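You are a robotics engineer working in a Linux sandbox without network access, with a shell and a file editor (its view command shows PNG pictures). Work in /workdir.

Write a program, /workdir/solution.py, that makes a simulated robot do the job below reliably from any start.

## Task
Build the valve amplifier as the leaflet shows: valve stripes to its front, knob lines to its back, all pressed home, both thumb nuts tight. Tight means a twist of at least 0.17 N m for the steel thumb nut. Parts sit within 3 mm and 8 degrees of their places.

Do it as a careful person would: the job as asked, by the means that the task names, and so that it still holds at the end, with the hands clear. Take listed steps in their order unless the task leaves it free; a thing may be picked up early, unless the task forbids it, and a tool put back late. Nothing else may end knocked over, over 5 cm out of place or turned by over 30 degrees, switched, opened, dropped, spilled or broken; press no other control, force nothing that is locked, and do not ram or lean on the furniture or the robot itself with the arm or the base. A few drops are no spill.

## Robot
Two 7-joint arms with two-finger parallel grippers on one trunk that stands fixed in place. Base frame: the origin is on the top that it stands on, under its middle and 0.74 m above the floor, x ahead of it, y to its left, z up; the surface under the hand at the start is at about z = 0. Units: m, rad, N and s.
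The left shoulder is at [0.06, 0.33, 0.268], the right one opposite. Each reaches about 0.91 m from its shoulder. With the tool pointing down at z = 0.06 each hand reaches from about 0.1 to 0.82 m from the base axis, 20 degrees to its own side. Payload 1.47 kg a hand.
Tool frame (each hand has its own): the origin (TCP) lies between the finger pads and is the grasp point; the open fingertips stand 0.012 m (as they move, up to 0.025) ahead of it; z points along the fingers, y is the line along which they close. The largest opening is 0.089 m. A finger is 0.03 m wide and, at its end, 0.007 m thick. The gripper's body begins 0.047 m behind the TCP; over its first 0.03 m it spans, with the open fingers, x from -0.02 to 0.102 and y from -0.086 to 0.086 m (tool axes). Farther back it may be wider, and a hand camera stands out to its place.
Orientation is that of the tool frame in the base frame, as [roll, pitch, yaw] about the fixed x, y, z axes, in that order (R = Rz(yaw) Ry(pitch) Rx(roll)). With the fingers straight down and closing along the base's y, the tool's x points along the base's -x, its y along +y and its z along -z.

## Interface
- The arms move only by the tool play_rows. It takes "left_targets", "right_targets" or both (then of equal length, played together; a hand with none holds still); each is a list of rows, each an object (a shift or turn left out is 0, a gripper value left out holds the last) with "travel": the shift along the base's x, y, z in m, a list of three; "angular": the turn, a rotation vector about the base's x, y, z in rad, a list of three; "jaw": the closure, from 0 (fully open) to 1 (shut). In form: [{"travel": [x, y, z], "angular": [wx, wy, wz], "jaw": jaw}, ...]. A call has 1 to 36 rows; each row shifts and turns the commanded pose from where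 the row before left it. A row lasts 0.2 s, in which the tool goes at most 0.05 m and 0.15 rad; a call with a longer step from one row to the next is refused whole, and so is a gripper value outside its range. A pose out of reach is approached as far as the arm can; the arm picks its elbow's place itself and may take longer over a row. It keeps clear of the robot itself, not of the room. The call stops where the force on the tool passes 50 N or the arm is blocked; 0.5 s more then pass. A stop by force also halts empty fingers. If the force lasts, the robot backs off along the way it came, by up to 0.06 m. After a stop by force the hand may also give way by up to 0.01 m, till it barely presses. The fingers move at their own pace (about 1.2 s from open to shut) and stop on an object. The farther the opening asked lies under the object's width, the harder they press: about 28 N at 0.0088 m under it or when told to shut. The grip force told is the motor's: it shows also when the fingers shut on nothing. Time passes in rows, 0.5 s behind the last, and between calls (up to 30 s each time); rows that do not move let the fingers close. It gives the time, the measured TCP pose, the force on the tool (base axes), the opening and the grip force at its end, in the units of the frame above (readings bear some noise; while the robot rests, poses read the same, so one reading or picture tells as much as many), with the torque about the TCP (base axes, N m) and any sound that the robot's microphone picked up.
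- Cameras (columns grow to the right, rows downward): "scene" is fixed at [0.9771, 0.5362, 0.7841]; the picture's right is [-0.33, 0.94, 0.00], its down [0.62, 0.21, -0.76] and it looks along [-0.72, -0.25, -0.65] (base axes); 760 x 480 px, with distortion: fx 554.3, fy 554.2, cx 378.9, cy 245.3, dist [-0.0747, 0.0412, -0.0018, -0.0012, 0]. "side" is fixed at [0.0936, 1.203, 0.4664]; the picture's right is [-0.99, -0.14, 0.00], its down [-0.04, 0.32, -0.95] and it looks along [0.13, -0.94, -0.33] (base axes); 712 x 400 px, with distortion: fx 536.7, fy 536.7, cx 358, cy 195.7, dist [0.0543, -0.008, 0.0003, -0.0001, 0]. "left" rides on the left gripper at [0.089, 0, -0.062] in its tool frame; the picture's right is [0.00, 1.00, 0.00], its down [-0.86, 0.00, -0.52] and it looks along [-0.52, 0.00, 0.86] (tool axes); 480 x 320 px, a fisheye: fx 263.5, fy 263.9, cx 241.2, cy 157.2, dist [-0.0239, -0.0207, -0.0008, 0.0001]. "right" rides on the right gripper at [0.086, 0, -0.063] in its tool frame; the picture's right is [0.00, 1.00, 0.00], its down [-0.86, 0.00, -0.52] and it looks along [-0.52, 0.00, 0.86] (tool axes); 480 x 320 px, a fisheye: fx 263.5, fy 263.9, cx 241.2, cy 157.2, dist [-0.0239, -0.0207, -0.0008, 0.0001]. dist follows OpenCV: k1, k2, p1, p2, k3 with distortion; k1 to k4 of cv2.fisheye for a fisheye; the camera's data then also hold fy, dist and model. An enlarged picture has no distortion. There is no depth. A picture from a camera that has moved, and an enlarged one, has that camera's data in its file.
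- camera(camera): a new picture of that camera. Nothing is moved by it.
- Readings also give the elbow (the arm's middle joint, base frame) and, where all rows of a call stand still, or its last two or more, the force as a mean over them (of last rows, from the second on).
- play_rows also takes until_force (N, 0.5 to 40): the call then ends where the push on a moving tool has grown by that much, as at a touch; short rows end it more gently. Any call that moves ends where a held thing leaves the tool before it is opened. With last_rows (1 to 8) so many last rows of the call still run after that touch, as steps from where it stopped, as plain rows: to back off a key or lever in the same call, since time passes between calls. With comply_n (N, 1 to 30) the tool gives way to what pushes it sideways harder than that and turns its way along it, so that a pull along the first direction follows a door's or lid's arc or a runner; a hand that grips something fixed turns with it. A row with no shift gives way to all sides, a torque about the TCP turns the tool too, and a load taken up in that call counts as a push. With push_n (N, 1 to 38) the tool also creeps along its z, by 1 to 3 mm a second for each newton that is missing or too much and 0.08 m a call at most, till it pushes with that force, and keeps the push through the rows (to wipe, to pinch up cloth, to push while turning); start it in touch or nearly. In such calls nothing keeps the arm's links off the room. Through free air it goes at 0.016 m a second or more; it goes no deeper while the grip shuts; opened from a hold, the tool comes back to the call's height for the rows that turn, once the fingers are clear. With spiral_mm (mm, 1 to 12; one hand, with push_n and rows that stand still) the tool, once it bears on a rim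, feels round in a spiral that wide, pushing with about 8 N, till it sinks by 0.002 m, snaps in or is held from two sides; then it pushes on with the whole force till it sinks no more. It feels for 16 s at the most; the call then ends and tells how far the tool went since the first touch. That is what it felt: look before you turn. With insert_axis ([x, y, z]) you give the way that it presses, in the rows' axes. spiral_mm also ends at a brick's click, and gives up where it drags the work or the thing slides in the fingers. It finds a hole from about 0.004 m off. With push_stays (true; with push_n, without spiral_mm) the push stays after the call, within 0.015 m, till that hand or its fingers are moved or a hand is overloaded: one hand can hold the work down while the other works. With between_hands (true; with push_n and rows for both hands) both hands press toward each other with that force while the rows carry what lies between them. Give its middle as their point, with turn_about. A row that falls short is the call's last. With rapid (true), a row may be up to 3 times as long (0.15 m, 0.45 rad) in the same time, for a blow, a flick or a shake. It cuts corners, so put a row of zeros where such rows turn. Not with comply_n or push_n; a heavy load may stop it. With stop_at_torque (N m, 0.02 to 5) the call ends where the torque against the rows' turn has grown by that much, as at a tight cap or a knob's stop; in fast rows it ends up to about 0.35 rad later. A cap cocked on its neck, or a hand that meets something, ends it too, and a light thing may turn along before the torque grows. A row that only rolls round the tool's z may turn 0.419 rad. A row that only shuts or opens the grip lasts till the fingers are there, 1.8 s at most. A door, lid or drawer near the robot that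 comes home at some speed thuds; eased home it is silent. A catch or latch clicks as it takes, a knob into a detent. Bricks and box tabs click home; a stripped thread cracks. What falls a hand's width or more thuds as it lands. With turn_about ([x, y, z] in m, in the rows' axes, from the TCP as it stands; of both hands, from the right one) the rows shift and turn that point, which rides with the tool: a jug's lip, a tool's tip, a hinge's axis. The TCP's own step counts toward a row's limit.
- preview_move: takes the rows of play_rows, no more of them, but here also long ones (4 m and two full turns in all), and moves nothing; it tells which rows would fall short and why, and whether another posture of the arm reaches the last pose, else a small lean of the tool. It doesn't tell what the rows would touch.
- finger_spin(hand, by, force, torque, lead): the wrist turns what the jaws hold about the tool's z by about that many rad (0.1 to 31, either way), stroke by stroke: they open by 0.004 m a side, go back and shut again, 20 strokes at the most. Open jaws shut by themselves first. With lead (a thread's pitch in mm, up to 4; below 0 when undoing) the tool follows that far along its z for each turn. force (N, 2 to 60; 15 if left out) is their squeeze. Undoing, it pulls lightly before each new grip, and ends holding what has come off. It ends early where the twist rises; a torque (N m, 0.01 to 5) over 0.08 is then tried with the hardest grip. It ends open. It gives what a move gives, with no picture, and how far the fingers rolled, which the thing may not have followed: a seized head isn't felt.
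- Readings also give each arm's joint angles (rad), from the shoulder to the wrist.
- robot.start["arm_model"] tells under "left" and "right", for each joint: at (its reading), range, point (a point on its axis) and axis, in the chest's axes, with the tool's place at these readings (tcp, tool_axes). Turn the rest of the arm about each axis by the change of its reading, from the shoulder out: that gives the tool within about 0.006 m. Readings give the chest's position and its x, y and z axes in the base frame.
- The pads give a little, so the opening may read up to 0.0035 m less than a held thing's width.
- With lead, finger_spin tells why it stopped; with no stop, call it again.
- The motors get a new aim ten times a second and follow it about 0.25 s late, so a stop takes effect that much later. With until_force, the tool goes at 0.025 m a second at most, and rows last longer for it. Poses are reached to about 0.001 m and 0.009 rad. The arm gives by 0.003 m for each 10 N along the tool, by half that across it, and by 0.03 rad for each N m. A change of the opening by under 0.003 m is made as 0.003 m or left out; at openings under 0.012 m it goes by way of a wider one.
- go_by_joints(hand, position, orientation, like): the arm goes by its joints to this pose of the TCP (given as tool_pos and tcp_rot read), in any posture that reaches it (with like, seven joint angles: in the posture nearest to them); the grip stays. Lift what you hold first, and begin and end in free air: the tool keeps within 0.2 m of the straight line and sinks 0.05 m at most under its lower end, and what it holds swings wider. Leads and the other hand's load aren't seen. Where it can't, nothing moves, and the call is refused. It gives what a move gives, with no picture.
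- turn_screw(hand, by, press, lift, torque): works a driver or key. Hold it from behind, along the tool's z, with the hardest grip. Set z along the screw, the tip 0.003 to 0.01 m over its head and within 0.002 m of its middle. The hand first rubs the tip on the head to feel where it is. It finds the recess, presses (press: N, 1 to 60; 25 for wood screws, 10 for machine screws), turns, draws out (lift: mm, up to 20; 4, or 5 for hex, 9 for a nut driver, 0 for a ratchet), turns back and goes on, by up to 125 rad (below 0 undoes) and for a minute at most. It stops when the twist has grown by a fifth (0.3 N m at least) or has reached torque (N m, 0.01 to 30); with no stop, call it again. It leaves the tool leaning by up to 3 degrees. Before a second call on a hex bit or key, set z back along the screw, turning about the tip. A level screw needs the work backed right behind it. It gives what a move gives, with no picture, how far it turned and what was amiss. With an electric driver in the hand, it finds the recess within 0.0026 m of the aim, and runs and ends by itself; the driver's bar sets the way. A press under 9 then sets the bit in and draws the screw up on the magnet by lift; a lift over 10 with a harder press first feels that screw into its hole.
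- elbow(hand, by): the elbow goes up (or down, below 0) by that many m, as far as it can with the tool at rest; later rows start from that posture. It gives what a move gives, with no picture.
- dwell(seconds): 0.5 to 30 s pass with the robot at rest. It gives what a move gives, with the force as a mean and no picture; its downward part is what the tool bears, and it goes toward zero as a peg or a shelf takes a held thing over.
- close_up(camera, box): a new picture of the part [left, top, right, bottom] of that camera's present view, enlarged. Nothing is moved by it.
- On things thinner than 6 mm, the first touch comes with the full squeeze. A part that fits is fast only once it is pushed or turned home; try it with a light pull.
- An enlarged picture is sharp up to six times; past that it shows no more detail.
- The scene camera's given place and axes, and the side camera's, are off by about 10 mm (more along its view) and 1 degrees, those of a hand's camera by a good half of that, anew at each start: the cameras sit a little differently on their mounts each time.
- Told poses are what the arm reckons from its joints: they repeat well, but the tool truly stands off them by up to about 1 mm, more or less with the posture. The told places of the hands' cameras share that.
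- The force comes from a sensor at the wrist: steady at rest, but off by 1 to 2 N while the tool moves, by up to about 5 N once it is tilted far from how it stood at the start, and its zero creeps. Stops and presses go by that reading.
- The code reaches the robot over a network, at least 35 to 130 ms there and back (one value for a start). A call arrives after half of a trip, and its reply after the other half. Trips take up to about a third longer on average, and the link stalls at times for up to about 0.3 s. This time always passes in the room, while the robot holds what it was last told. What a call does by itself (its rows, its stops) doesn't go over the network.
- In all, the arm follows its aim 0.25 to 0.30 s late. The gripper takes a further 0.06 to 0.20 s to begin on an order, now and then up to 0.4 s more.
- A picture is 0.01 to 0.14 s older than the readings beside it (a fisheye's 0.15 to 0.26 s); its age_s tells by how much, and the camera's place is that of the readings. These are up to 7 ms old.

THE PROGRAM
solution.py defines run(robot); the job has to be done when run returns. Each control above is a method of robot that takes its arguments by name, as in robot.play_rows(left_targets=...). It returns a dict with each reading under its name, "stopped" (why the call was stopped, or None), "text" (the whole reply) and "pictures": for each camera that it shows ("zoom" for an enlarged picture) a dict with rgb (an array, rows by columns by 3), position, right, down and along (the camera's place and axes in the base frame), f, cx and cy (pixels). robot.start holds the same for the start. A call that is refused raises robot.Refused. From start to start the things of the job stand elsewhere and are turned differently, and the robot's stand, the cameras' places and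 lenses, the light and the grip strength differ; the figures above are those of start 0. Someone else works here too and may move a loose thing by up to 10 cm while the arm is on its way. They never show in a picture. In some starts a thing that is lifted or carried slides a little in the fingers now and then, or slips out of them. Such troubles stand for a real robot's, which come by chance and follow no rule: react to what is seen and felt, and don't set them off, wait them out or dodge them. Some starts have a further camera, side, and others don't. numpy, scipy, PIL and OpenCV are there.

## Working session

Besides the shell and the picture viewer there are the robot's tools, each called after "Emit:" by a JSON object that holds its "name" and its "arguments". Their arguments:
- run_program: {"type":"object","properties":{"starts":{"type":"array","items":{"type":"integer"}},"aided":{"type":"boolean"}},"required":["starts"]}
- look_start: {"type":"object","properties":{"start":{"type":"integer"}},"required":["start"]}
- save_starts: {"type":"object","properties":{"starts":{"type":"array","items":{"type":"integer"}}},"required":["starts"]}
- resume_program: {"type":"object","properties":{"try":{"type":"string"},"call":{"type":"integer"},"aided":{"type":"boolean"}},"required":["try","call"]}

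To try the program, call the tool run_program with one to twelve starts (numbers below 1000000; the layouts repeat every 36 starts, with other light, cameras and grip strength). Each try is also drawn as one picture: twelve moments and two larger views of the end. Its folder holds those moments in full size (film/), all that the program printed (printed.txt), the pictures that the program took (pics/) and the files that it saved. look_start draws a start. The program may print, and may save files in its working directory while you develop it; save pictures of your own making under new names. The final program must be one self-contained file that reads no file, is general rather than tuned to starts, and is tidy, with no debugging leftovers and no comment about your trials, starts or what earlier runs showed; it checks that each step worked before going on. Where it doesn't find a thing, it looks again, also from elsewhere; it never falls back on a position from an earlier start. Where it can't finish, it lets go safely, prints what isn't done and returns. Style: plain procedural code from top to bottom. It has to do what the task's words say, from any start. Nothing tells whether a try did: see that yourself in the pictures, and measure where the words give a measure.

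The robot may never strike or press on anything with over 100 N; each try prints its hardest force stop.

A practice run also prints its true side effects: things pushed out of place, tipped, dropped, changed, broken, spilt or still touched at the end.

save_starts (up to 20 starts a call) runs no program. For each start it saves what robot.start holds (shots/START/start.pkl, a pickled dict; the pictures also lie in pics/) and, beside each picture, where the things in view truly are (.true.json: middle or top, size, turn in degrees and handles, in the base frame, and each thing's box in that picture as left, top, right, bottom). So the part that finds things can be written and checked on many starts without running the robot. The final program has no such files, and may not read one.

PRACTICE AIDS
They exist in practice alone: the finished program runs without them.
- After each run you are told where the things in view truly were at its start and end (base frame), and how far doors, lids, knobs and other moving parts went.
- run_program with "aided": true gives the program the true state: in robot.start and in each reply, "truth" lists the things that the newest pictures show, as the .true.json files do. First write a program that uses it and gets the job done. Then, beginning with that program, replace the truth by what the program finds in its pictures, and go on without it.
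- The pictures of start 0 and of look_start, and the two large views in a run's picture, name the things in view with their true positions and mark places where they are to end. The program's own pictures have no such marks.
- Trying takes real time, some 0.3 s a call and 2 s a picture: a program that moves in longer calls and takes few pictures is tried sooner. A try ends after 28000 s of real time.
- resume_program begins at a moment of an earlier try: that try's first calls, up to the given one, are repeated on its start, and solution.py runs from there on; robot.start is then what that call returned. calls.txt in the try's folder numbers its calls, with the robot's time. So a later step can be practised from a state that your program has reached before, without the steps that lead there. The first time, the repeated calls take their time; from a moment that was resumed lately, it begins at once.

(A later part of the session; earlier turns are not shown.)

```bash
cd /workdir && cat src/b_vision.py src/c_shapes.py
```

```text
# ---------------------------------------------------------------- outlines
# An outline is an array of short strokes, each a point on an edge and a second one just along it.

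def strokes(points, directions):
    return np.stack([points, points + 1e-4 * unit(directions)], -2)


def ring(x, y, z, radius, step=0.0008):
    angles = np.linspace(0, 2 * np.pi, max(10, int(2 * np.pi * radius / step)), endpoint=False)
    out = np.c_[np.cos(angles), np.sin(angles), 0 * angles]
    return strokes(np.array([x, y, z]) + radius * out, np.cross(UP, out))


def line(a, b, step=0.0015):
    a, b = np.array(a), np.array(b)
    count = int(np.linalg.norm(b - a) / step) + 1
    return strokes(a + np.outer((np.arange(count) + 0.5) / count, b - a), b - a)


def frame_lines(x0, x1, y0, y1, z, step=0.0015):
    corners = [(x0, y0, z), (x1, y0, z), (x1, y1, z), (x0, y1, z)]
    return np.vstack([line(corners[k - 1], corners[k], step) for k in range(4)])


def lathe(profile):
    """Points and normals on a grid over a turned surface, given as (z, r) from the foot up."""
    corners = np.array(profile)
    rows = []
    for a, b in zip(corners[:-1], corners[1:]):
        normal = unit(np.array([a[1] - b[1], b[0] - a[0]]))
        rows += [np.r_[point, normal] for point in np.linspace(a, b, int(np.linalg.norm(b - a) / 0.001) + 2)]
    z, r, up, out = np.array(rows).T[..., None, None]
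    angles = np.linspace(0, 2 * np.pi, 72, endpoint=False)
    radial = np.c_[np.cos(angles), np.sin(angles), 0 * angles]
    return r * radial + z * UP, out * radial + up * UP


def silhouette(surface, eye):
    points, normals = surface
    facing = ((eye - points) * normals).sum(-1)
    found = []
    for axis in (0, 1):
        beyond = np.roll(facing, -1, axis)
        crossing = facing * beyond < 0
        crossing[-1] &= axis == 1
        share = (facing[crossing] / (facing - beyond)[crossing])[:, None]
        p, n = (v[crossing] + share * (np.roll(v, -1, axis)[crossing] - v[crossing]) for v in surface)
        found.append(strokes(p, np.cross(n, eye - p)))
    return np.vstack(found)


def outline(kind, eye):
    """The edges of a thing that show from a point, in the thing's own frame."""
    edges = EDGES[kind]
    if kind not in PROFILES:
        return edges
    edges = np.vstack([edges] + [silhouette(surface, eye) for surface in SURFACES[kind]])
    edges = edges[np.hypot(edges[:, 0, 0], edges[:, 0, 1]) > 0.002]
    ray = edges[:, :1] + unit(eye - edges[:, :1]) * np.array([1, 2, 4, 7, 11, 16, 22, 29, 36, 43, 50])[:, None] * 1e-3
    z, r = np.array(PROFILES[kind]).T
    inside = np.hypot(ray[..., 0], ray[..., 1]) < np.interp(ray[..., 2], z, r, 0, 0) - 0.0003
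    return edges[~inside.any(1)]


def in_frame(view, points, border=3):
    uv = project(view, points)
    return ((uv > border) & (uv < np.array(view["rgb"].shape[1::-1]) - 1 - border)).all(-1)


def hidden(view, points):
    """Which points lie behind the view's screens, each a frame with boxes in it."""
    mask = np.zeros(len(points), bool)
    for frame, boxes in view["screens"]:
        start = local(frame, points)
        ray = local(frame, view["at"]) - start + 1e-9
        for low, high in boxes:
            a, b = (low - start) / ray, (high - start) / ray
            mask |= np.maximum(np.minimum(a, b).max(1), 0) < np.minimum(np.maximum(a, b).min(1), 1)
    return mask


def screened(view, but=None):
    """The view with the known things as screens that hide what lies behind them."""
    near = [t for t in known_things() if t is not but
            and (t["kind"] not in TURNED or in_frame(view, middle(t), -0.06 / pixel_size(view, t["p"])))]
    return dict(view, screens=view["screens"] + [(t, BOXES[t["kind"]]) for t in near])


def thinned(view, part, spacing):
    """The part's outline with a stroke every few pixels, in no order."""
    edges = outline(part["kind"], local(part, view["at"]))
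    edges = edges[np.random.default_rng(0).permutation(len(edges))]
    cells = (project(view, place_of(part, edges[:, 0])) // spacing) @ [1, 10000]
    return edges[np.sort(np.unique(cells, return_index=True)[1])]


def visible_edges(view, part):
    edges = thinned(view, part, 4.0)
    edges = edges[in_frame(view, place_of(part, edges[:, 0]))]
    return edges[~hidden(view, place_of(part, edges[:, 0]))]


# ---------------------------------------------------------------- fitting outlines to pictures

def edge_field(view):
    """For each pixel the doubled direction across its edge, as long as the edge is clear (0 to 1)."""
    cache = view["cache"]
    if "field" not in cache:
        image = cv2.GaussianBlur(view["rgb"].astype(np.float32), (0, 0), 1.0)
        gx, gy = cv2.Sobel(image, -1, 1, 0) / 8, cv2.Sobel(image, -1, 0, 1) / 8
        doubled = np.dstack([(gx * gx - gy * gy).sum(2), (2 * gx * gy).sum(2)])
        doubled = cv2.GaussianBlur(doubled, (0, 0), 0.6)
        energy = np.linalg.norm(doubled, axis=2)
        slope = np.sqrt(energy)
        ridge = np.maximum(slope - 0.8 * cv2.GaussianBlur(slope, (0, 0), 3), 0)
        floor = 1.2 * np.quantile(slope, 0.3) + 0.004 * image.mean(2)
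        clarity = ridge / (cv2.dilate(ridge, np.ones((3, 3))) + floor)
        cache["field"] = doubled * (clarity / (energy + 1e-9))[..., None]
    return cache["field"]


def pixels_at(image, uv):
    uv = uv.astype(np.float32)
    return cv2.remap(image, uv[..., 0], uv[..., 1], cv2.INTER_LINEAR, borderMode=cv2.BORDER_REPLICATE)


def in_picture(view, part, edges):
    """Where strokes fall in a picture, and the directions across them."""
    uv = project(view, place_of(part, edges))
    along = unit(uv[:, 1] - uv[:, 0])
    return uv[:, 0], np.c_[-along[:, 1], along[:, 0]]


def responses(view, uv, across, offsets):
    """How clearly an edge runs the way of each stroke, at offsets across it."""
    field = pixels_at(edge_field(view), uv[:, None] + offsets[:, None] * across[:, None])
    doubled = np.c_[across[:, 0] ** 2 - across[:, 1] ** 2, 2 * across[:, 0] * across[:, 1]]
    return np.maximum(3 * (field * doubled[:, None]).sum(2) - 2 * np.linalg.norm(field, axis=2), 0)


def pixel_size(view, p):
    return np.linalg.norm(p - view["at"]) / view["f"]


def refine(scene, spread, reach):
    """Finds the parameters that draw outlines onto edges; scene(x) lists the (view, thing) pairs."""
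    spread = np.array(spread, float)
    x = np.zeros(len(spread))
    for round_ in range(12):
        pairs = scene(x * spread)
        nudged = [scene((x + 1e-3 * e) * spread) for e in np.eye(len(x))]
        if round_ % 4 == 0:
            outlines = [visible_edges(view, part) for view, part in pairs]
        normal, pull = np.eye(len(x)), -x
        for k, ((view, part), edges) in enumerate(zip(pairs, outlines)):
            if len(edges) < 8:
                continue
            uv, across = in_picture(view, part, edges)
            width = np.clip(reach * 0.75 ** round_ / pixel_size(view, part["p"]), 1.3, 20)
            offsets = np.arange(-int(2.5 * width), int(2.5 * width) + 1.0)
            votes = responses(view, uv, across, offsets) ** 2 * np.exp(-0.5 * (offsets / width) ** 2)
            total = votes.sum(1) + 1e-6
            weight = total / (total + 0.4) / (1.5 * width) ** 2
            slopes = np.array([((project(n[k][0], place_of(n[k][1], edges[:, 0])) - uv) * across).sum(1)
                               for n in nudged]) / 1e-3
            normal += (slopes * weight) @ slopes.T
            pull += (slopes * weight) @ (votes @ offsets / total) * 1.3
        x = x + np.linalg.solve(normal, pull)
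    return x * spread


def agreement(view, part):
    """The share of the part's outline that the picture bears out."""
    edges = visible_edges(view, part)
    if len(edges) < 20:
        return 0.0
    uv, across = in_picture(view, part, edges)
    slack = max(1.0, 0.0003 / pixel_size(view, part["p"]))
    return float(responses(view, uv, across, np.linspace(-slack, slack, 5)).max(1).mean())


def shifted(part, shift, rotation=(0, 0, 0)):
    """The part moved, and turned about its middle."""
    R = turn(rotation)
    pivot = middle(part)
    return dict(part, p=pivot + R @ (part["p"] - pivot) + shift, R=R @ part["R"])


def likeness_maps(view, slack):
    """For eight directions: how much more than others it has an edge within slack pixels."""
    cache = view["cache"]
    if slack not in cache:
        field = cv2.GaussianBlur(edge_field(view), (0, 0), 0.8)
        length = np.linalg.norm(field, axis=2)
        disc = cv2.getStructuringElement(cv2.MORPH_ELLIPSE, (2 * slack + 1, 2 * slack + 1))
        maps = np.array([cv2.dilate(np.maximum(2 * field @ compass(a)[:2].astype(np.float32) - length, 0), disc)
                         for a in np.arange(8) * np.pi / 4])
        maps = np.array([cv2.GaussianBlur(m, (0, 0), 0.6 * slack) for m in maps - maps.mean(0)])
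        maps[:, [0, -1]] = maps[:, :, [0, -1]] = 0
        cache[slack] = maps
    return cache[slack]


def sheen_maps(view):
    """For eight directions: where something grey shades across it, as a metal tube does."""
    cache = view["cache"]
    if "sheen" not in cache:
        image = cv2.GaussianBlur(view["rgb"].astype(np.float32), (0, 0), 1.5) + 4
        grey = np.log(image.mean(2))
        gx, gy = cv2.Sobel(grey, -1, 1, 0) / 8, cv2.Sobel(grey, -1, 0, 1) / 8
        neutral = image.min(2) > 0.58 * image.max(2)
        field = np.dstack([gx * gx - gy * gy, 2 * gx * gy]) / (gx * gx + gy * gy + 0.015 ** 2)[..., None]
        maps = np.array([np.where(neutral, field @ compass(a)[:2].astype(np.float32), -0.5)
                         for a in np.arange(8) * np.pi / 4], np.float32)
        maps[:, [0, -1]] = maps[:, :, [0, -1]] = 0
        cache["sheen"] = maps
    return cache["sheen"]


def standout_maps(view):
    """Where the colour differs from that of the wider surroundings; the same for all directions."""
    cache = view["cache"]
    if "standout" not in cache:
        small = cv2.medianBlur(cv2.resize(view["rgb"], None, fx=0.25, fy=0.25, interpolation=cv2.INTER_AREA), 31)
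        ground = cv2.resize(small, view["rgb"].shape[1::-1]).astype(np.float32)
        ratio = np.log((cv2.GaussianBlur(view["rgb"].astype(np.float32), (0, 0), 1.5) + 10) / (ground + 10))
        cache["standout"] = np.tile(np.tanh(3 * np.ptp(ratio, axis=2) + 1.5 * abs(ratio.mean(2))) ** 2, (8, 1, 1))
    return cache["standout"]


def novelty_maps(view):
    """Where the table looks different from an earlier picture taken from the same place."""
    cache = view["cache"]
    if "novelty" not in cache:
        earlier = retrimmed(view["earlier"], S.trim[view["hand"]])
        corners = grid(0.1, 0.2) + np.r_[view["at"][:2], 0.005]
        warp = cv2.getPerspectiveTransform(*(project(v, corners).astype(np.float32) for v in (earlier, view)))
        before = cv2.warpPerspective(earlier["rgb"], warp, view["rgb"].shape[1::-1], borderMode=cv2.BORDER_REPLICATE)
        now, then = (cv2.GaussianBlur(image.astype(np.float32), (0, 0), 2.0) + 10 for image in (view["rgb"], before))
        change = np.log(now / then)
        change -= np.median(change, (0, 1))
        cache["novelty"] = np.tile(np.tanh(4 * abs(change).max(2)) ** 2, (8, 1, 1))
    return cache["novelty"]


def likeness(view, part, edges, shifts, maps):
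    """How well the part's strokes lie on what the maps show, after each of the shifts."""
    if len(edges) < 12:
        return np.zeros(len(shifts))
    across = in_picture(view, part, edges)[1]
    height, width = maps.shape[1:]
    direction = np.round(heading(across.T) * 8 / np.pi).astype(int) % 8
    uv = project(view, place_of(part, edges[:, 0]).astype(np.float32) + shifts[:, None].astype(np.float32)) + 0.5
    u, v = np.clip(uv[..., 0], 0, width - 1).astype(int), np.clip(uv[..., 1], 0, height - 1).astype(int)
    return maps.take((direction * height + v) * width + u).mean(1)


def grid(reach, step, axes=np.eye(3)[:2]):
    ticks = np.arange(-reach, reach + step / 2, step)
    return np.stack(np.meshgrid(ticks, ticks), -1).reshape(-1, 2) @ axes


def peaks(scores, places, count, gap):
    """The indices of the best scores whose places lie apart."""
    scores, found = np.array(scores), []
    while len(found) < count and scores.max(initial=0) > 0:
        found.append(scores.argmax())
        scores[np.linalg.norm(places - places[found[-1]], axis=1) < gap] = 0
    return found


def fit(view, part, spread, reach, axes=np.eye(3)):
    """Refines a pose; spread tells how far it may be off along and round the three axes."""
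    def moved(x):
        return shifted(part, x[:3] @ axes, x[3:] @ axes)
    best = moved(refine(lambda x: [(view, moved(x))], np.maximum(spread, 1e-6), reach))
    return dict(best, score=agreement(view, best))


def locate(view, guesses, reach, spread, tries=3, axes=np.eye(3)):
    """The best fit within reach, along the first two axes, of any of the guessed poses."""
    step = max(reach / 12, 0.0006)
    shifts = grid(reach, step, axes[:2])
    maps = likeness_maps(view, int(np.clip(round(step / pixel_size(view, guesses[0]["p"])), 2, 8)))
    scores = np.concatenate([likeness(view, guess, visible_edges(view, guess)[:120], shifts, maps) for guess in guesses])
    poses = [(guess, shift) for guess in guesses for shift in shifts]
    places = np.vstack([np.c_[shifts + guess["p"], np.tile(0.02 * guess["R"].ravel(), (len(shifts), 1))]
                        for guess in guesses])
    fits = [fit(view, shifted(*poses[k]), spread, 1.5 * step, axes) for k in peaks(scores, places, tries, 3 * step)]
    return max(fits, key=lambda part: part["score"], default=dict(guesses[0], score=0.0))


def track(view, part, spread, reach, others=(), axes=np.eye(3)):
    """The part near where it is expected, unless it shows clearly better farther off."""
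    near = fit(view, part, spread, 0.0015, axes)
    far = locate(view, [part, *others], reach, np.r_[np.maximum(spread[:2], 0.002), spread[2:]], 3, axes)
    return far if far["score"] > near["score"] + 0.06 else near


def retrimmed(view, trim):
    at, axes = trimmed(*view["told"], trim)
    return dict(view, at=at, axes=axes)


def solve_trim(sightings, centre):
    """How the camera truly sits on the hand, and where the chassis stands, from its fits in several views."""
    anchors = np.array([[centre + x, y, z] for x in (-0.05, 0.05) for y, z in ((0.01, SOCKET_TOP), (FRONT_ROW, DECK))])
    spread = np.r_[[0.006] * 3, [0.01] * 3, 0.05, 0.05, 0.0005, 0.1, ([0.0004] * 3 + [0.0015] * 3) * len(sightings)]

    def misfit(scaled):
        x = scaled * spread
        points = place_of(shifted(S.chassis, x[6:9], UP * x[9]), anchors)
        gaps = [project(retrimmed(view, x[:6] + wobble), points) - project(view, place_of(seen, anchors))
                for (view, seen), wobble in zip(sightings, x[10:].reshape(-1, 6))]
        return np.r_[np.ravel(gaps) / 0.4, scaled]

    x = least_squares(misfit, np.zeros(len(spread))).x * spread
    return x[:6], shifted(S.chassis, x[6:9] * [1, 1, 0], UP * x[9])


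# ---------------------------------------------------------------- what the things look like

def millimetres(values):
    return np.array(values, float) / 1000


def dome(z, radius, height):
    return [(z + height * np.sin(a), radius * np.cos(a)) for a in np.linspace(0, np.pi / 2, 7)]


def valve_shape(glass, height, getter_radius):
    """A valve's solid profile, rings and glass."""
    getter = height - 8.2
    solid = [(12, 0), (12, 15.9), (31, 15.9), (31, 0), (getter, 0)] + dome(getter, getter_radius, 7.4)
    rings = [(12, 15.9), (31, 15.9), (39.5, 11.3), (height - 17.4, 11.3), (getter, getter_radius)]
    return solid, rings, glass


# Profiles and rings as (z, r) in mm.
TURNED = {
    "knob": ([(0, 0), (0, 13.4), (3, 13.4), (3.3, 11.4), (17.8, 10.8), (17.8, 0)], [(0, 13.4), (3, 13.4), (17.8, 10.8)]),
    "cap": ([(0, 0), (0, 10.5), (8.8, 10.5), (8.9, 9.4), (12.3, 8.8), (17.6, 4.9), (17.6, 0)],
            [(0, 10.5), (8.8, 10.5), (8.8, 9.4), (17.6, 4.9)]),
    "nut": ([(0, 0), (0, 7), (4.6, 7), (4.7, 12.2), (16.5, 12.2), (17, 11.9), (17, 0)],
            [(0, 3.9), (0, 7), (4.7, 12.2), (17, 11.9), (17, 3.9)]),
    "shield": ([(0, 0), (0, 19.3), (65.8, 19.3), (65.8, 0)],
               [(0, 17.9), (0, 19.3), (8.7, 19.3), (57.3, 19.3), (65.8, 19.3), (65.8, 17.9)]),
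    "stud": ([(0, 0), (0, 2.5), (11.5, 2.5), (11.5, 0)], [(11.5, 2.5)]),
    "short": valve_shape([(31, 14.1)] + dome(61, 14.1, 12.7), 74, 12.5),
    "tall": valve_shape([(31, 14.7)] + dome(77.2, 14.7, 12.5), 90, 12.7),
    "fat": valve_shape([(31, 13.4), (64.5, 19), (79.3, 14)] + dome(85.5, 14, 10.5), 96, 12.1),
}


def chassis_edges():
    edges = [frame_lines(-0.1596, 0.1596, -0.0945, 0.0945, 0.0498, 0.004), ring(PILOT, FRONT_ROW, 0.0547, 0.0113)]
    for x in SOCKETS:
        edges += [ring(x, 0, SOCKET_TOP, 0.00444), ring(x, 0, SOCKET_TOP - 0.0004, 0.01642, 0.0015),
                  frame_lines(x - 0.002, x + 0.002, -0.016, -0.011, SOCKET_TOP, 0.001)]
        edges += [ring(x + 0.00872 * np.cos(a), 0.00872 * np.sin(a), SOCKET_TOP, 0.00163)
                  for a in np.radians(np.arange(22.5, 360, 45))]
    for x in DIALS:
        for a in np.radians(np.arange(-45, 226, 27)):
            for flank in (-0.0005, 0.0005):
                centre = [x, FRONT_ROW, DECK + 0.0002] + flank * compass(a + np.pi / 2)
                edges.append(line(centre + 0.015 * compass(a), centre + 0.0172 * compass(a), 0.001))
    for x in POSTS:
        edges += [ring(x, 0, 0.155, 0.0055), ring(x, 0, POST_TOP, 0.0025)]
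    return np.vstack(edges)


def guard_edges():
    face = 0.0024
    edges = [ring(x, 0, face, 0.0109) for x in SOCKETS] + [ring(x, 0, face, 0.004) for x in POSTS]
    for s in (-1, 1):
        edges += [line([s * 0.16, -0.022, face], [s * 0.16, 0.022, face]),
                  line([-0.13, s * 0.022, 0.0115], [0.13, s * 0.022, 0.0115], 0.003)]
        edges += [line([end * 0.13, s * 0.022, face], [end * 0.16, s * 0.022, face]) for end in (-1, 1)]
    return np.vstack(edges)


def leaflet_edges():
    """Its border and the dark plan in its corner."""
    return np.vstack([frame_lines(-0.21, 0.21, 0, 0.297, 0, 0.006), frame_lines(0.044, 0.158, 0.011, 0.075, 0, 0.004)])


PROFILES = {kind: millimetres(shape[0]) for kind, shape in TURNED.items()}
SURFACES = {kind: [lathe(millimetres(profile)) for profile in shape[::2]] for kind, shape in TURNED.items()}
EDGES = {kind: np.vstack([ring(0, 0, z, r) for z, r in millimetres(shape[1])]) for kind, shape in TURNED.items()}
EDGES.update(chassis=chassis_edges(), guard=guard_edges(), leaflet=leaflet_edges(),
             cup=np.vstack([ring(0, 0, 0.012, 0.011), ring(0, 0, 0.012, 0.0145)]))


def polar(angles, radius, z):
    return np.stack(np.broadcast_arrays(radius * np.cos(angles), radius * np.sin(angles), z), -1)


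def colours_at(view, part, points):
    """The colours at points given in the part's frame."""
    uv = project(view, place_of(part, points.reshape(-1, 1, 3)))
    return pixels_at(view["rgb"].astype(np.float32), uv).reshape(points.shape)


def read_mark(view, part, within=np.pi):
    """The part turned on its axis to where its line or stripe shows, and how clearly that shows."""
    turns = np.radians(np.arange(-180.0, 180))
    if part["kind"] == "knob":
        along, across = np.meshgrid(np.linspace(3, 8.4, 8), [-2.3, -1.8, -0.8, 0.8, 1.8, 2.3], indexing="ij")
        points = polar(turns[:, None, None] + np.arctan2(along, across), np.hypot(along, across), 18.2)
        values = -np.log(colours_at(view, part, points / 1000).mean(-1) + 8)
        shows = abs(turns) <= within
    else:
        radius, offset = np.meshgrid([14.7, 15.1, 15.5], np.radians([-18, -12, -6, 6, 12, 18]), indexing="ij")
        points = polar(turns[:, None, None] + offset - np.pi / 2, radius, 31.45)
        values = np.log(colours_at(view, part, points / 1000).min(-1) + 15)
        shows = (abs(turns) <= within) & (abs(wrap(turns - np.pi / 2 - heading(local(part, view["at"])))) < 1.6)
    before, inside, after = np.moveaxis(values.reshape(360, -1, 3, 2).mean(-1), -1, 0)
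    contrast = (inside - np.maximum(before, after)).mean(1) * shows
    best = contrast.argmax()
    near = np.arange(-12, 13)
    weight = np.maximum(contrast[(best + near) % 360] - contrast[best] / 2, 1e-9)
    angle = turns[best] + np.radians(weight @ near / weight.sum())
    return dict(part, R=part["R"] @ turn(UP * angle)), contrast[best]


def tint(view, part, low, high, inner=0.0):
    """The usual colour of the part's surface between two heights and outside a radius."""
    points, normals = (v.reshape(-1, 3) for v in SURFACES[part["kind"]][0])
    facing = (unit(local(part, view["at"]) - points) * normals).sum(1) > 0.3
    points = points[facing & (points[:, 2] >= low) & (points[:, 2] <= high) & (apart(points, 0) >= inner)]
    return np.median(colours_at(view, part, points[::3]), 0) + 2 if len(points) else np.full(3, np.nan)
```

```bash
cd /workdir && cat src/d_find.py
```

```text
# ---------------------------------------------------------------- finding things

# How far the axis of a part that has toppled leans when it has come to rest, in degrees.
TOPPLED = {"knob": (100, 180), "cap": (90, 125), "nut": (49, 90, 180), "shield": (90,), "guard": (),
           "short": (92,), "tall": (92,), "fat": (85,)}
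RIVALS = (VALVES + ("shield",), ("knob", "cap", "nut"), ("guard",))
CONVINCING = 0.32
STATIONS = {"left": (0.7, 0.5, 0.3, 0.1, -0.1), "right": (-0.3, -0.5)}


def is_upright(part):
    return (abs(part["R"][2, 2]) if part["kind"] == "shield" else part["R"][2, 2]) > 0.97


def rested(kind, R, level):
    """A part turned like this that rests at this level, its middle over the origin."""
    part = thing(kind, [0, 0, 0], R)
    return dict(part, p=level * UP - middle(part) * [1, 1, 0] - UP * (HULLS[kind] @ R[2]).min())


def toppled_poses(kind, level):
    step = 10 if PARTS[kind]["height"] > 0.03 else 30
    return [rested(kind, turn(UP * yaw) @ turn([0, np.radians(tilt), 0]), level) for tilt in TOPPLED[kind]
            for yaw in np.radians(np.arange(0, 1 if tilt == 180 else 180 if kind == "shield" else 360, step))]


def open_places(view, level, step, band=1.0):
    """The places over the table at this level that the view shows, in square patches."""
    places = grid(0.42, step) + np.r_[view["at"][:2], level]
    places = places[(places[:, 0] > 0.04) & (abs(places[:, 1] - view["at"][1]) < band)]
    if level >= DECK:
        places = places[(abs(local(S.chassis, places))[:, :2] < [0.16, 0.095]).all(1)]
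    places = places[in_frame(view, places + 0.01 * UP, 12)]
    places = places[~hidden(view, places + 0.01 * UP)] * [1, 1, 0]
    patch = places[:, :2] // 0.13 @ [1, 100]
    return [places[patch == k] for k in np.unique(patch)]


def promise(view, part, shifts):
    """How much the view looks like the part after each of the shifts."""
    score = likeness(view, part, thinned(view, part, 3.0)[:60], shifts, likeness_maps(view, 3))
    hull = HULLS[part["kind"]]
    core = strokes(hull[np.linspace(0, len(hull) - 1, 30).astype(int)] * [0.6, 0.6, 1], UP)
    if "earlier" in view and part["kind"] in TURNED:
        score = score + 0.6 * likeness(view, part, core, shifts, novelty_maps(view))
    elif part["kind"] == "shield" and not is_upright(part):
        angles = heading(local(part, view["at"])) + np.linspace(-0.9, 0.9, 9)
        streaks = strokes(polar(angles[:, None], 0.0193, np.linspace(0.005, 0.061, 6)).reshape(-1, 3), UP)
        score = score + 0.6 * likeness(view, part, streaks, shifts, sheen_maps(view))
    elif part["kind"] in TURNED and not is_upright(part):
        score = score + 0.3 * likeness(view, part, core, shifts, standout_maps(view))
    return score


def best_places(view, shapes, patches, count, gap):
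    """The poses of the shapes, anywhere in the patches, that the view bears out best."""
    scores, which = [], []
    for places in patches:
        centre = places.mean(0)
        table = np.array([promise(view, shifted(shape, centre), places - centre) for shape in shapes])
        scores.append(table.max(0))
        which.append(table.argmax(0))
    if not patches:
        return []
    scores, which, places = np.concatenate(scores), np.concatenate(which), np.vstack(patches)
    return [dict(shifted(shapes[which[k]], places[k]), score=scores[k]) for k in peaks(scores, places, count, gap)]


def find_large(views, kind, level=0.0):
    """Sightings of the chassis, the leaflet or the guard in wide pictures, the likeliest first."""
    slope = turn([LEAFLET_SLOPE * (kind == "leaflet"), 0, 0])
    shapes = [thing(kind, level * UP, turn(UP * yaw) @ slope)
              for yaw in np.radians(np.arange(0, 180 if kind == "guard" else 360, 5))]
    found = []
    for view in (screened(view) for view in views if view["dist"] is not None):
        found += [(guess, view) for guess in best_places(view, shapes, open_places(view, level, 0.008, 0.13), 4, 0.03)]
    found.sort(key=lambda pair: -pair[0]["score"])
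    fits = []
    for guess, view in found[:8]:
        guesses = [shifted(guess, 0, UP * yaw) for yaw in (-0.04, 0, 0.04) + (np.pi,) * (kind == "chassis")]
        fits.append(locate(view, guesses, 0.016, [0.004, 0.004, 0.004, 0.01, 0.01, 0.03], 2))
    return sorted(fits, key=lambda t: -t["score"])


def looks_right(view, part):
    """Whether the colours are those of the part's kind."""
    kind = part["kind"]
    if kind == "chassis":
        keyway, rear, deck = (colours_at(view, part, np.array([[x, y, SOCKET_TOP] for x in SOCKETS])).mean(1)
                              for y in (-0.0135, 0.0135, 0.025))
        return (rear > 1.3 * deck).all() and np.median(keyway / (rear + 1)) < 0.85
    height = PARTS[kind]["height"]
    around = polar(np.linspace(0, 2 * np.pi, 24), 0.034, 0.0) + middle(part) * [1, 1, 0] + UP * min(part["p"][2], 0.06)
    ground = np.median(pixels_at(view["rgb"], project(view, around[:, None]))) + 2.0
    light = max(ground, np.median(view["rgb"][::8, ::8]))
    if kind == "cap":
        red, green, _ = tint(view, part, 0.01, height)
        return green < 0.5 * red
    if kind == "knob":
        red, green, blue = tint(view, part, 0.0, height, 0.003)
        return green > 0.75 * red and 0.5 * red < blue < 0.9 * red and green > 0.7 * ground
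    if kind == "nut" and is_upright(part):
        red, green, blue = tint(view, part, height - 0.0002, height, 0.005)
        return blue > 0.6 * red and green > 0.4 * ground
    if kind in VALVES:
        red, green, _ = tint(view, part, height - 0.009, height)
        return 0.7 * red < green < 0.8 * light
    return True


def candidates(views, kinds, toppled, level):
    """Where the enlarged pictures seem to show parts of these kinds."""
    found = []
    for view in (screened(view) for view in views if view["dist"] is None):
        patches = open_places(view, level, 0.004 if toppled else 0.003)
        for kind in kinds:
            shapes = toppled_poses(kind, level) if toppled else [rested(kind, np.eye(3), level)]
            for guess in best_places(view, shapes, patches, 8, 0.012):
                whole = in_frame(view, place_of(guess, HULLS[kind]), 0).mean() > 0.8
                if whole and guess["score"] > 0.1 and looks_right(view, guess) and not is_taken(guess):
                    part = fit(view, guess, [0.003, 0.003, 0.005, 0.15 * toppled, 0.15 * toppled, 0.15 * toppled], 0.002)
                    found.append(dict(part, score=part["score"] + guess["score"], level=level, toppled=toppled))
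        view["cache"].clear()
    return found


def is_taken(part):
    """Whether a known part is in that place already."""
    def spine(t):
        along = np.linspace(-0.15, 0.15, 30)[:, None] * [1, 0, 0] if t["kind"] == "guard" else 0
        return place_of(t, along + np.linspace(0.2, 0.8, 30)[:, None] * UP * PARTS[t["kind"]]["height"])
    return any(np.linalg.norm(spine(t)[:, None] - spine(part), axis=2).min() < 0.014
               for t in known_things() if t["kind"] in PARTS)


def aliases(part):
    """The poses that look alike from afar, since the sockets and the guard's holes repeat."""
    return [shifted(part, x * part["R"][:, 0], UP * yaw) for x in SOCKETS
            for yaw in ((0, np.pi) if part["kind"] == "chassis" else (0,))]


def best_of(fits):
    return max(fits, key=lambda t: t["score"], default=dict(score=0.0))


def overview(hand, y):
    """A wide picture and two enlarged halves of it, from high over a strip of the table."""
    take_turn(hand)
    psi, lean = side(hand) * np.sign(side(hand) * y - 0.2) * np.pi / 2, 0.32
    p = np.array([0.38, y, 0.45]) - orient(psi, lean) @ S.mount[hand][0]
    here = S.aim[hand][0]
    if hand in S.parked or here[2] < 0.33 or apart(here, p) > 0.3 or abs(wrap(attitude(hand)[0] - psi)) > 1:
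        swing(hand, p, psi, lean)
    move(hand, [(p, psi, lean)], width=0.0)
    if S.held[hand] is None and opening(hand) > 0.005:
        set_fingers(hand, 0.0)
    views = [snapshot(hand, box) for box in (None, (55, 0, 255, 200), (225, 0, 425, 200))]
    first = S.first_views.setdefault((hand, y), views)
    return views if first is views else [dict(view, earlier=earlier) for view, earlier in zip(views, first)]


def is_in_sight(hand, p, R, target):
    """Whether a hand at this pose has the target well in view, and near enough."""
    view = dict(camera_at(hand, p, R), screens=[(t, BOXES[t["kind"]]) for t in known_things()])
    u, v = project(view, target) - [view["cx"], view["cy"]]
    distance = np.linalg.norm(target - view["at"])
    return abs(u) < 130 and -115 < v < 15 and 0.25 < distance < 0.48 and not hidden(view, target[None] + 0.003 * UP)[0]


def look_at(points, margin):
    """An enlarged picture of some points, from where a hand is or from a viewpoint that it goes to."""
    target = np.atleast_2d(points).mean(0)
    hands = S.calibrated or HANDS
    for hand in hands:
        if hand not in S.parked and is_in_sight(hand, *tool(hand), target):
            return zoom(hand, points, margin)
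    cloud, options = obstacles(), []
    for hand, psi, lean in product(hands, np.radians(np.arange(0, 360, 30)), (0.15, 0.45)):
        p = viewpoint(hand, target, psi, lean, 0.38)
        detour = 0.3 * abs(wrap(psi - attitude(hand)[0])) + (hand in S.parked)
        blind = not is_in_sight(hand, p, orient(psi, lean), target)
        options.append((awkwardness(hand, cloud, p, psi, lean, 0.0) + detour + 5 * blind, hand, psi, lean, p))
    for cost, hand, psi, lean, p in sorted(options, key=lambda option: option[0])[:3]:
        if cost < 20 and succeeds(travel, hand, p, psi, lean, 0.0):
            return zoom(hand, points, margin)
    raise Setback("no hand gets a view of that place")


def succeeds(action, *arguments):
    try:
        action(*arguments)
    except Setback as setback:
        print("Setback:", setback)
        return False
    return True


def confirmed(guess):
    """The chassis or the guard as a closer look shows it, if it does."""
    kind = guess["kind"]
    height = SOCKET_TOP if kind == "chassis" else 0.0
    view = look_at(place_of(guess, [[-0.145, 0, height], [0.145, 0, height]]), 0.04)
    view = screened(view) if kind == "guard" else view
    fits = [locate(view, [alias], 0.016, [0.004, 0.004, 0.005, 0.01, 0.01, 0.03], 2) for alias in aliases(guess)]
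    best = best_of(t for t in fits if kind == "guard" or looks_right(view, t))
    return best if best["score"] > 0.42 else None


def find_chassis(views):
    S.chassis = None
    for guess in find_large(views, "chassis")[:3]:
        seen = confirmed(guess)
        if seen:
            S.chassis = thing("chassis", seen["p"] * [1, 1, 0], turn(UP * heading(seen["R"][:, 0])))
            return


def calibrate(hand):
    """Looks at the sockets from several sides to learn how the camera sits and just where the chassis is."""
    centre = min(SOCKETS[1:4], key=lambda x: abs(x) + strain(hand, place_of(S.chassis, [x, 0, 0.14]),
                                                              bearing(hand, S.chassis["p"]) + 2.1, 0.0))
    spot = place_of(S.chassis, [centre, 0, 0])
    sockets = place_of(S.chassis, [[centre + x, 0, SOCKET_TOP] for x in SOCKETS[1:4]])
    spread, sightings = [0.003, 0.003, 0.004, 0.01, 0.01, 0.02], []
    for twist, height, back in ((-2.1, 0.25, 0.04), (-2.1, 0.14, 0.0), (0.0, 0.14, 0.0), (2.1, 0.14, 0.0)):
        psi = bearing(hand, spot) + twist
        if succeeds(travel, hand, spot + height * UP - back * compass(psi), psi, 0.0, OPEN):
            view = zoom(hand, sockets, 0.03)
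            seen = fit(view, locate(view, [S.chassis], 0.02, spread), spread, 0.0003)
            if seen["score"] > 0.42:
                sightings.append((view, seen))
    if len(sightings) >= 3:
        S.trim[hand], S.chassis = solve_trim(sightings, centre)
        S.calibrated.append(hand)


def missing(kind):
    """Whether fewer parts of a kind are known than the leaflet asks for."""
    known = [t["kind"] for t in S.loose + list(S.held.values()) if t] + [step[1] for step in S.fitted]
    return known.count(kind) < [step[1] for step in STEPS].count(kind)


def recognise(view, guess):
    """The part that an enlarged picture shows near the guess, among those that look alike from afar."""
    fits = []
    for kind in next(group for group in RIVALS if guess["kind"] in group):
        shapes = toppled_poses(kind, guess["level"]) if guess["toppled"] else [rested(kind, np.eye(3), guess["level"])]
        guesses = [shifted(shape, middle(guess) * [1, 1, 0]) for shape in shapes]
        fits.append(locate(view, guesses, 0.018, [0.003, 0.003, 0.005] + [0.15 * guess["toppled"]] * 3))
    return best_of(t for t in fits if looks_right(view, t))


def take_stock(guesses, tries):
    """Has a closer look at the likeliest guesses, and lists the parts that it bears out."""
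    barren = []
    for guess in sorted(guesses, key=lambda t: -t["score"]):
        rivals = next(group for group in RIVALS if guess["kind"] in group)
        if len(barren) == tries or not any(missing(t["kind"]) for t in guesses):
            return
        tried = any(t["toppled"] == guess["toppled"] and t["kind"] in rivals and apart(middle(t), middle(guess)) < 0.012
                    for t in barren)
        if tried or is_taken(guess) or not any(missing(kind) for kind in rivals):
            continue
        try:
            part = recognise(screened(look_at(middle(guess), 0.06)), guess)
        except Setback:
            part = dict(score=0.0)
        if part["score"] > CONVINCING and not is_taken(part):
            S.loose.append(part)
        else:
            barren.append(guess)


def find_guard(views, level):
    for guess in find_large(views, "guard", level)[:2]:
        seen = confirmed(guess) if missing("guard") and guess["score"] > CONVINCING else None
        if seen:
            S.loose.append(seen)


def survey():
    """Finds the chassis, the leaflet and the parts."""
    views = []
    for hand in HANDS:
        if S.chassis is None or apart(S.chassis["p"], S.shoulder[hand]) < 0.5:
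            views += [view for y in STATIONS[hand] for view in overview(hand, y)]
        if S.chassis is None:
            find_chassis(views)
    if S.chassis is None:
        raise Setback("the chassis is nowhere to be seen")
    for hand in HANDS[::-1]:
        if apart(S.chassis["p"], S.shoulder[hand]) < 0.53:
            calibrate(hand)
    if not S.calibrated:
        raise Setback("the chassis does not show clearly enough")
    views = [retrimmed(view, S.trim[view["hand"]]) for view in views]
    leaflet = best_of(find_large(views, "leaflet"))
    S.leaflet = leaflet if leaflet["score"] > 0.55 else None
    find_guard(views, 0.02)
    for kinds in RIVALS[:2]:
        take_stock(candidates(views, kinds, False, 0.007), 3)
    for kind in filter(missing, RIVALS[0] + RIVALS[1]):
        take_stock(candidates(views, [kind], True, 0.004), 6)


def search_for(kind):
    """Looks for a part that is not where it was: first near there, then everywhere."""
    last = S.last_seen.get(kind, S.chassis["p"])
    levels = (0.005, DECK) + (GUARD_TOP,) * any(step[1] == "guard" for step in S.fitted)
    stations = [(hand, y) for hand in HANDS for y in STATIONS[hand]]
    seen = []
    for hand, y in sorted(stations, key=lambda s: abs(s[1] - last[1]) + (s[0] not in S.calibrated)):
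        views = overview(hand, y)
        if kind == "guard":
            for level in (0.02, 0.003):
                find_guard(views, level)
        else:
            take_stock([guess for toppled in (False, True) for level in levels
                        for guess in candidates(views, [kind], toppled, level)], 4)
        if any(t["kind"] == kind for t in S.loose):
            return
        seen += [{key: value for key, value in view.items() if key != "earlier"} for view in views]
    for toppled in (False, True) * (kind != "guard"):
        take_stock(candidates(seen, [kind], toppled, 0.005), 10)
```

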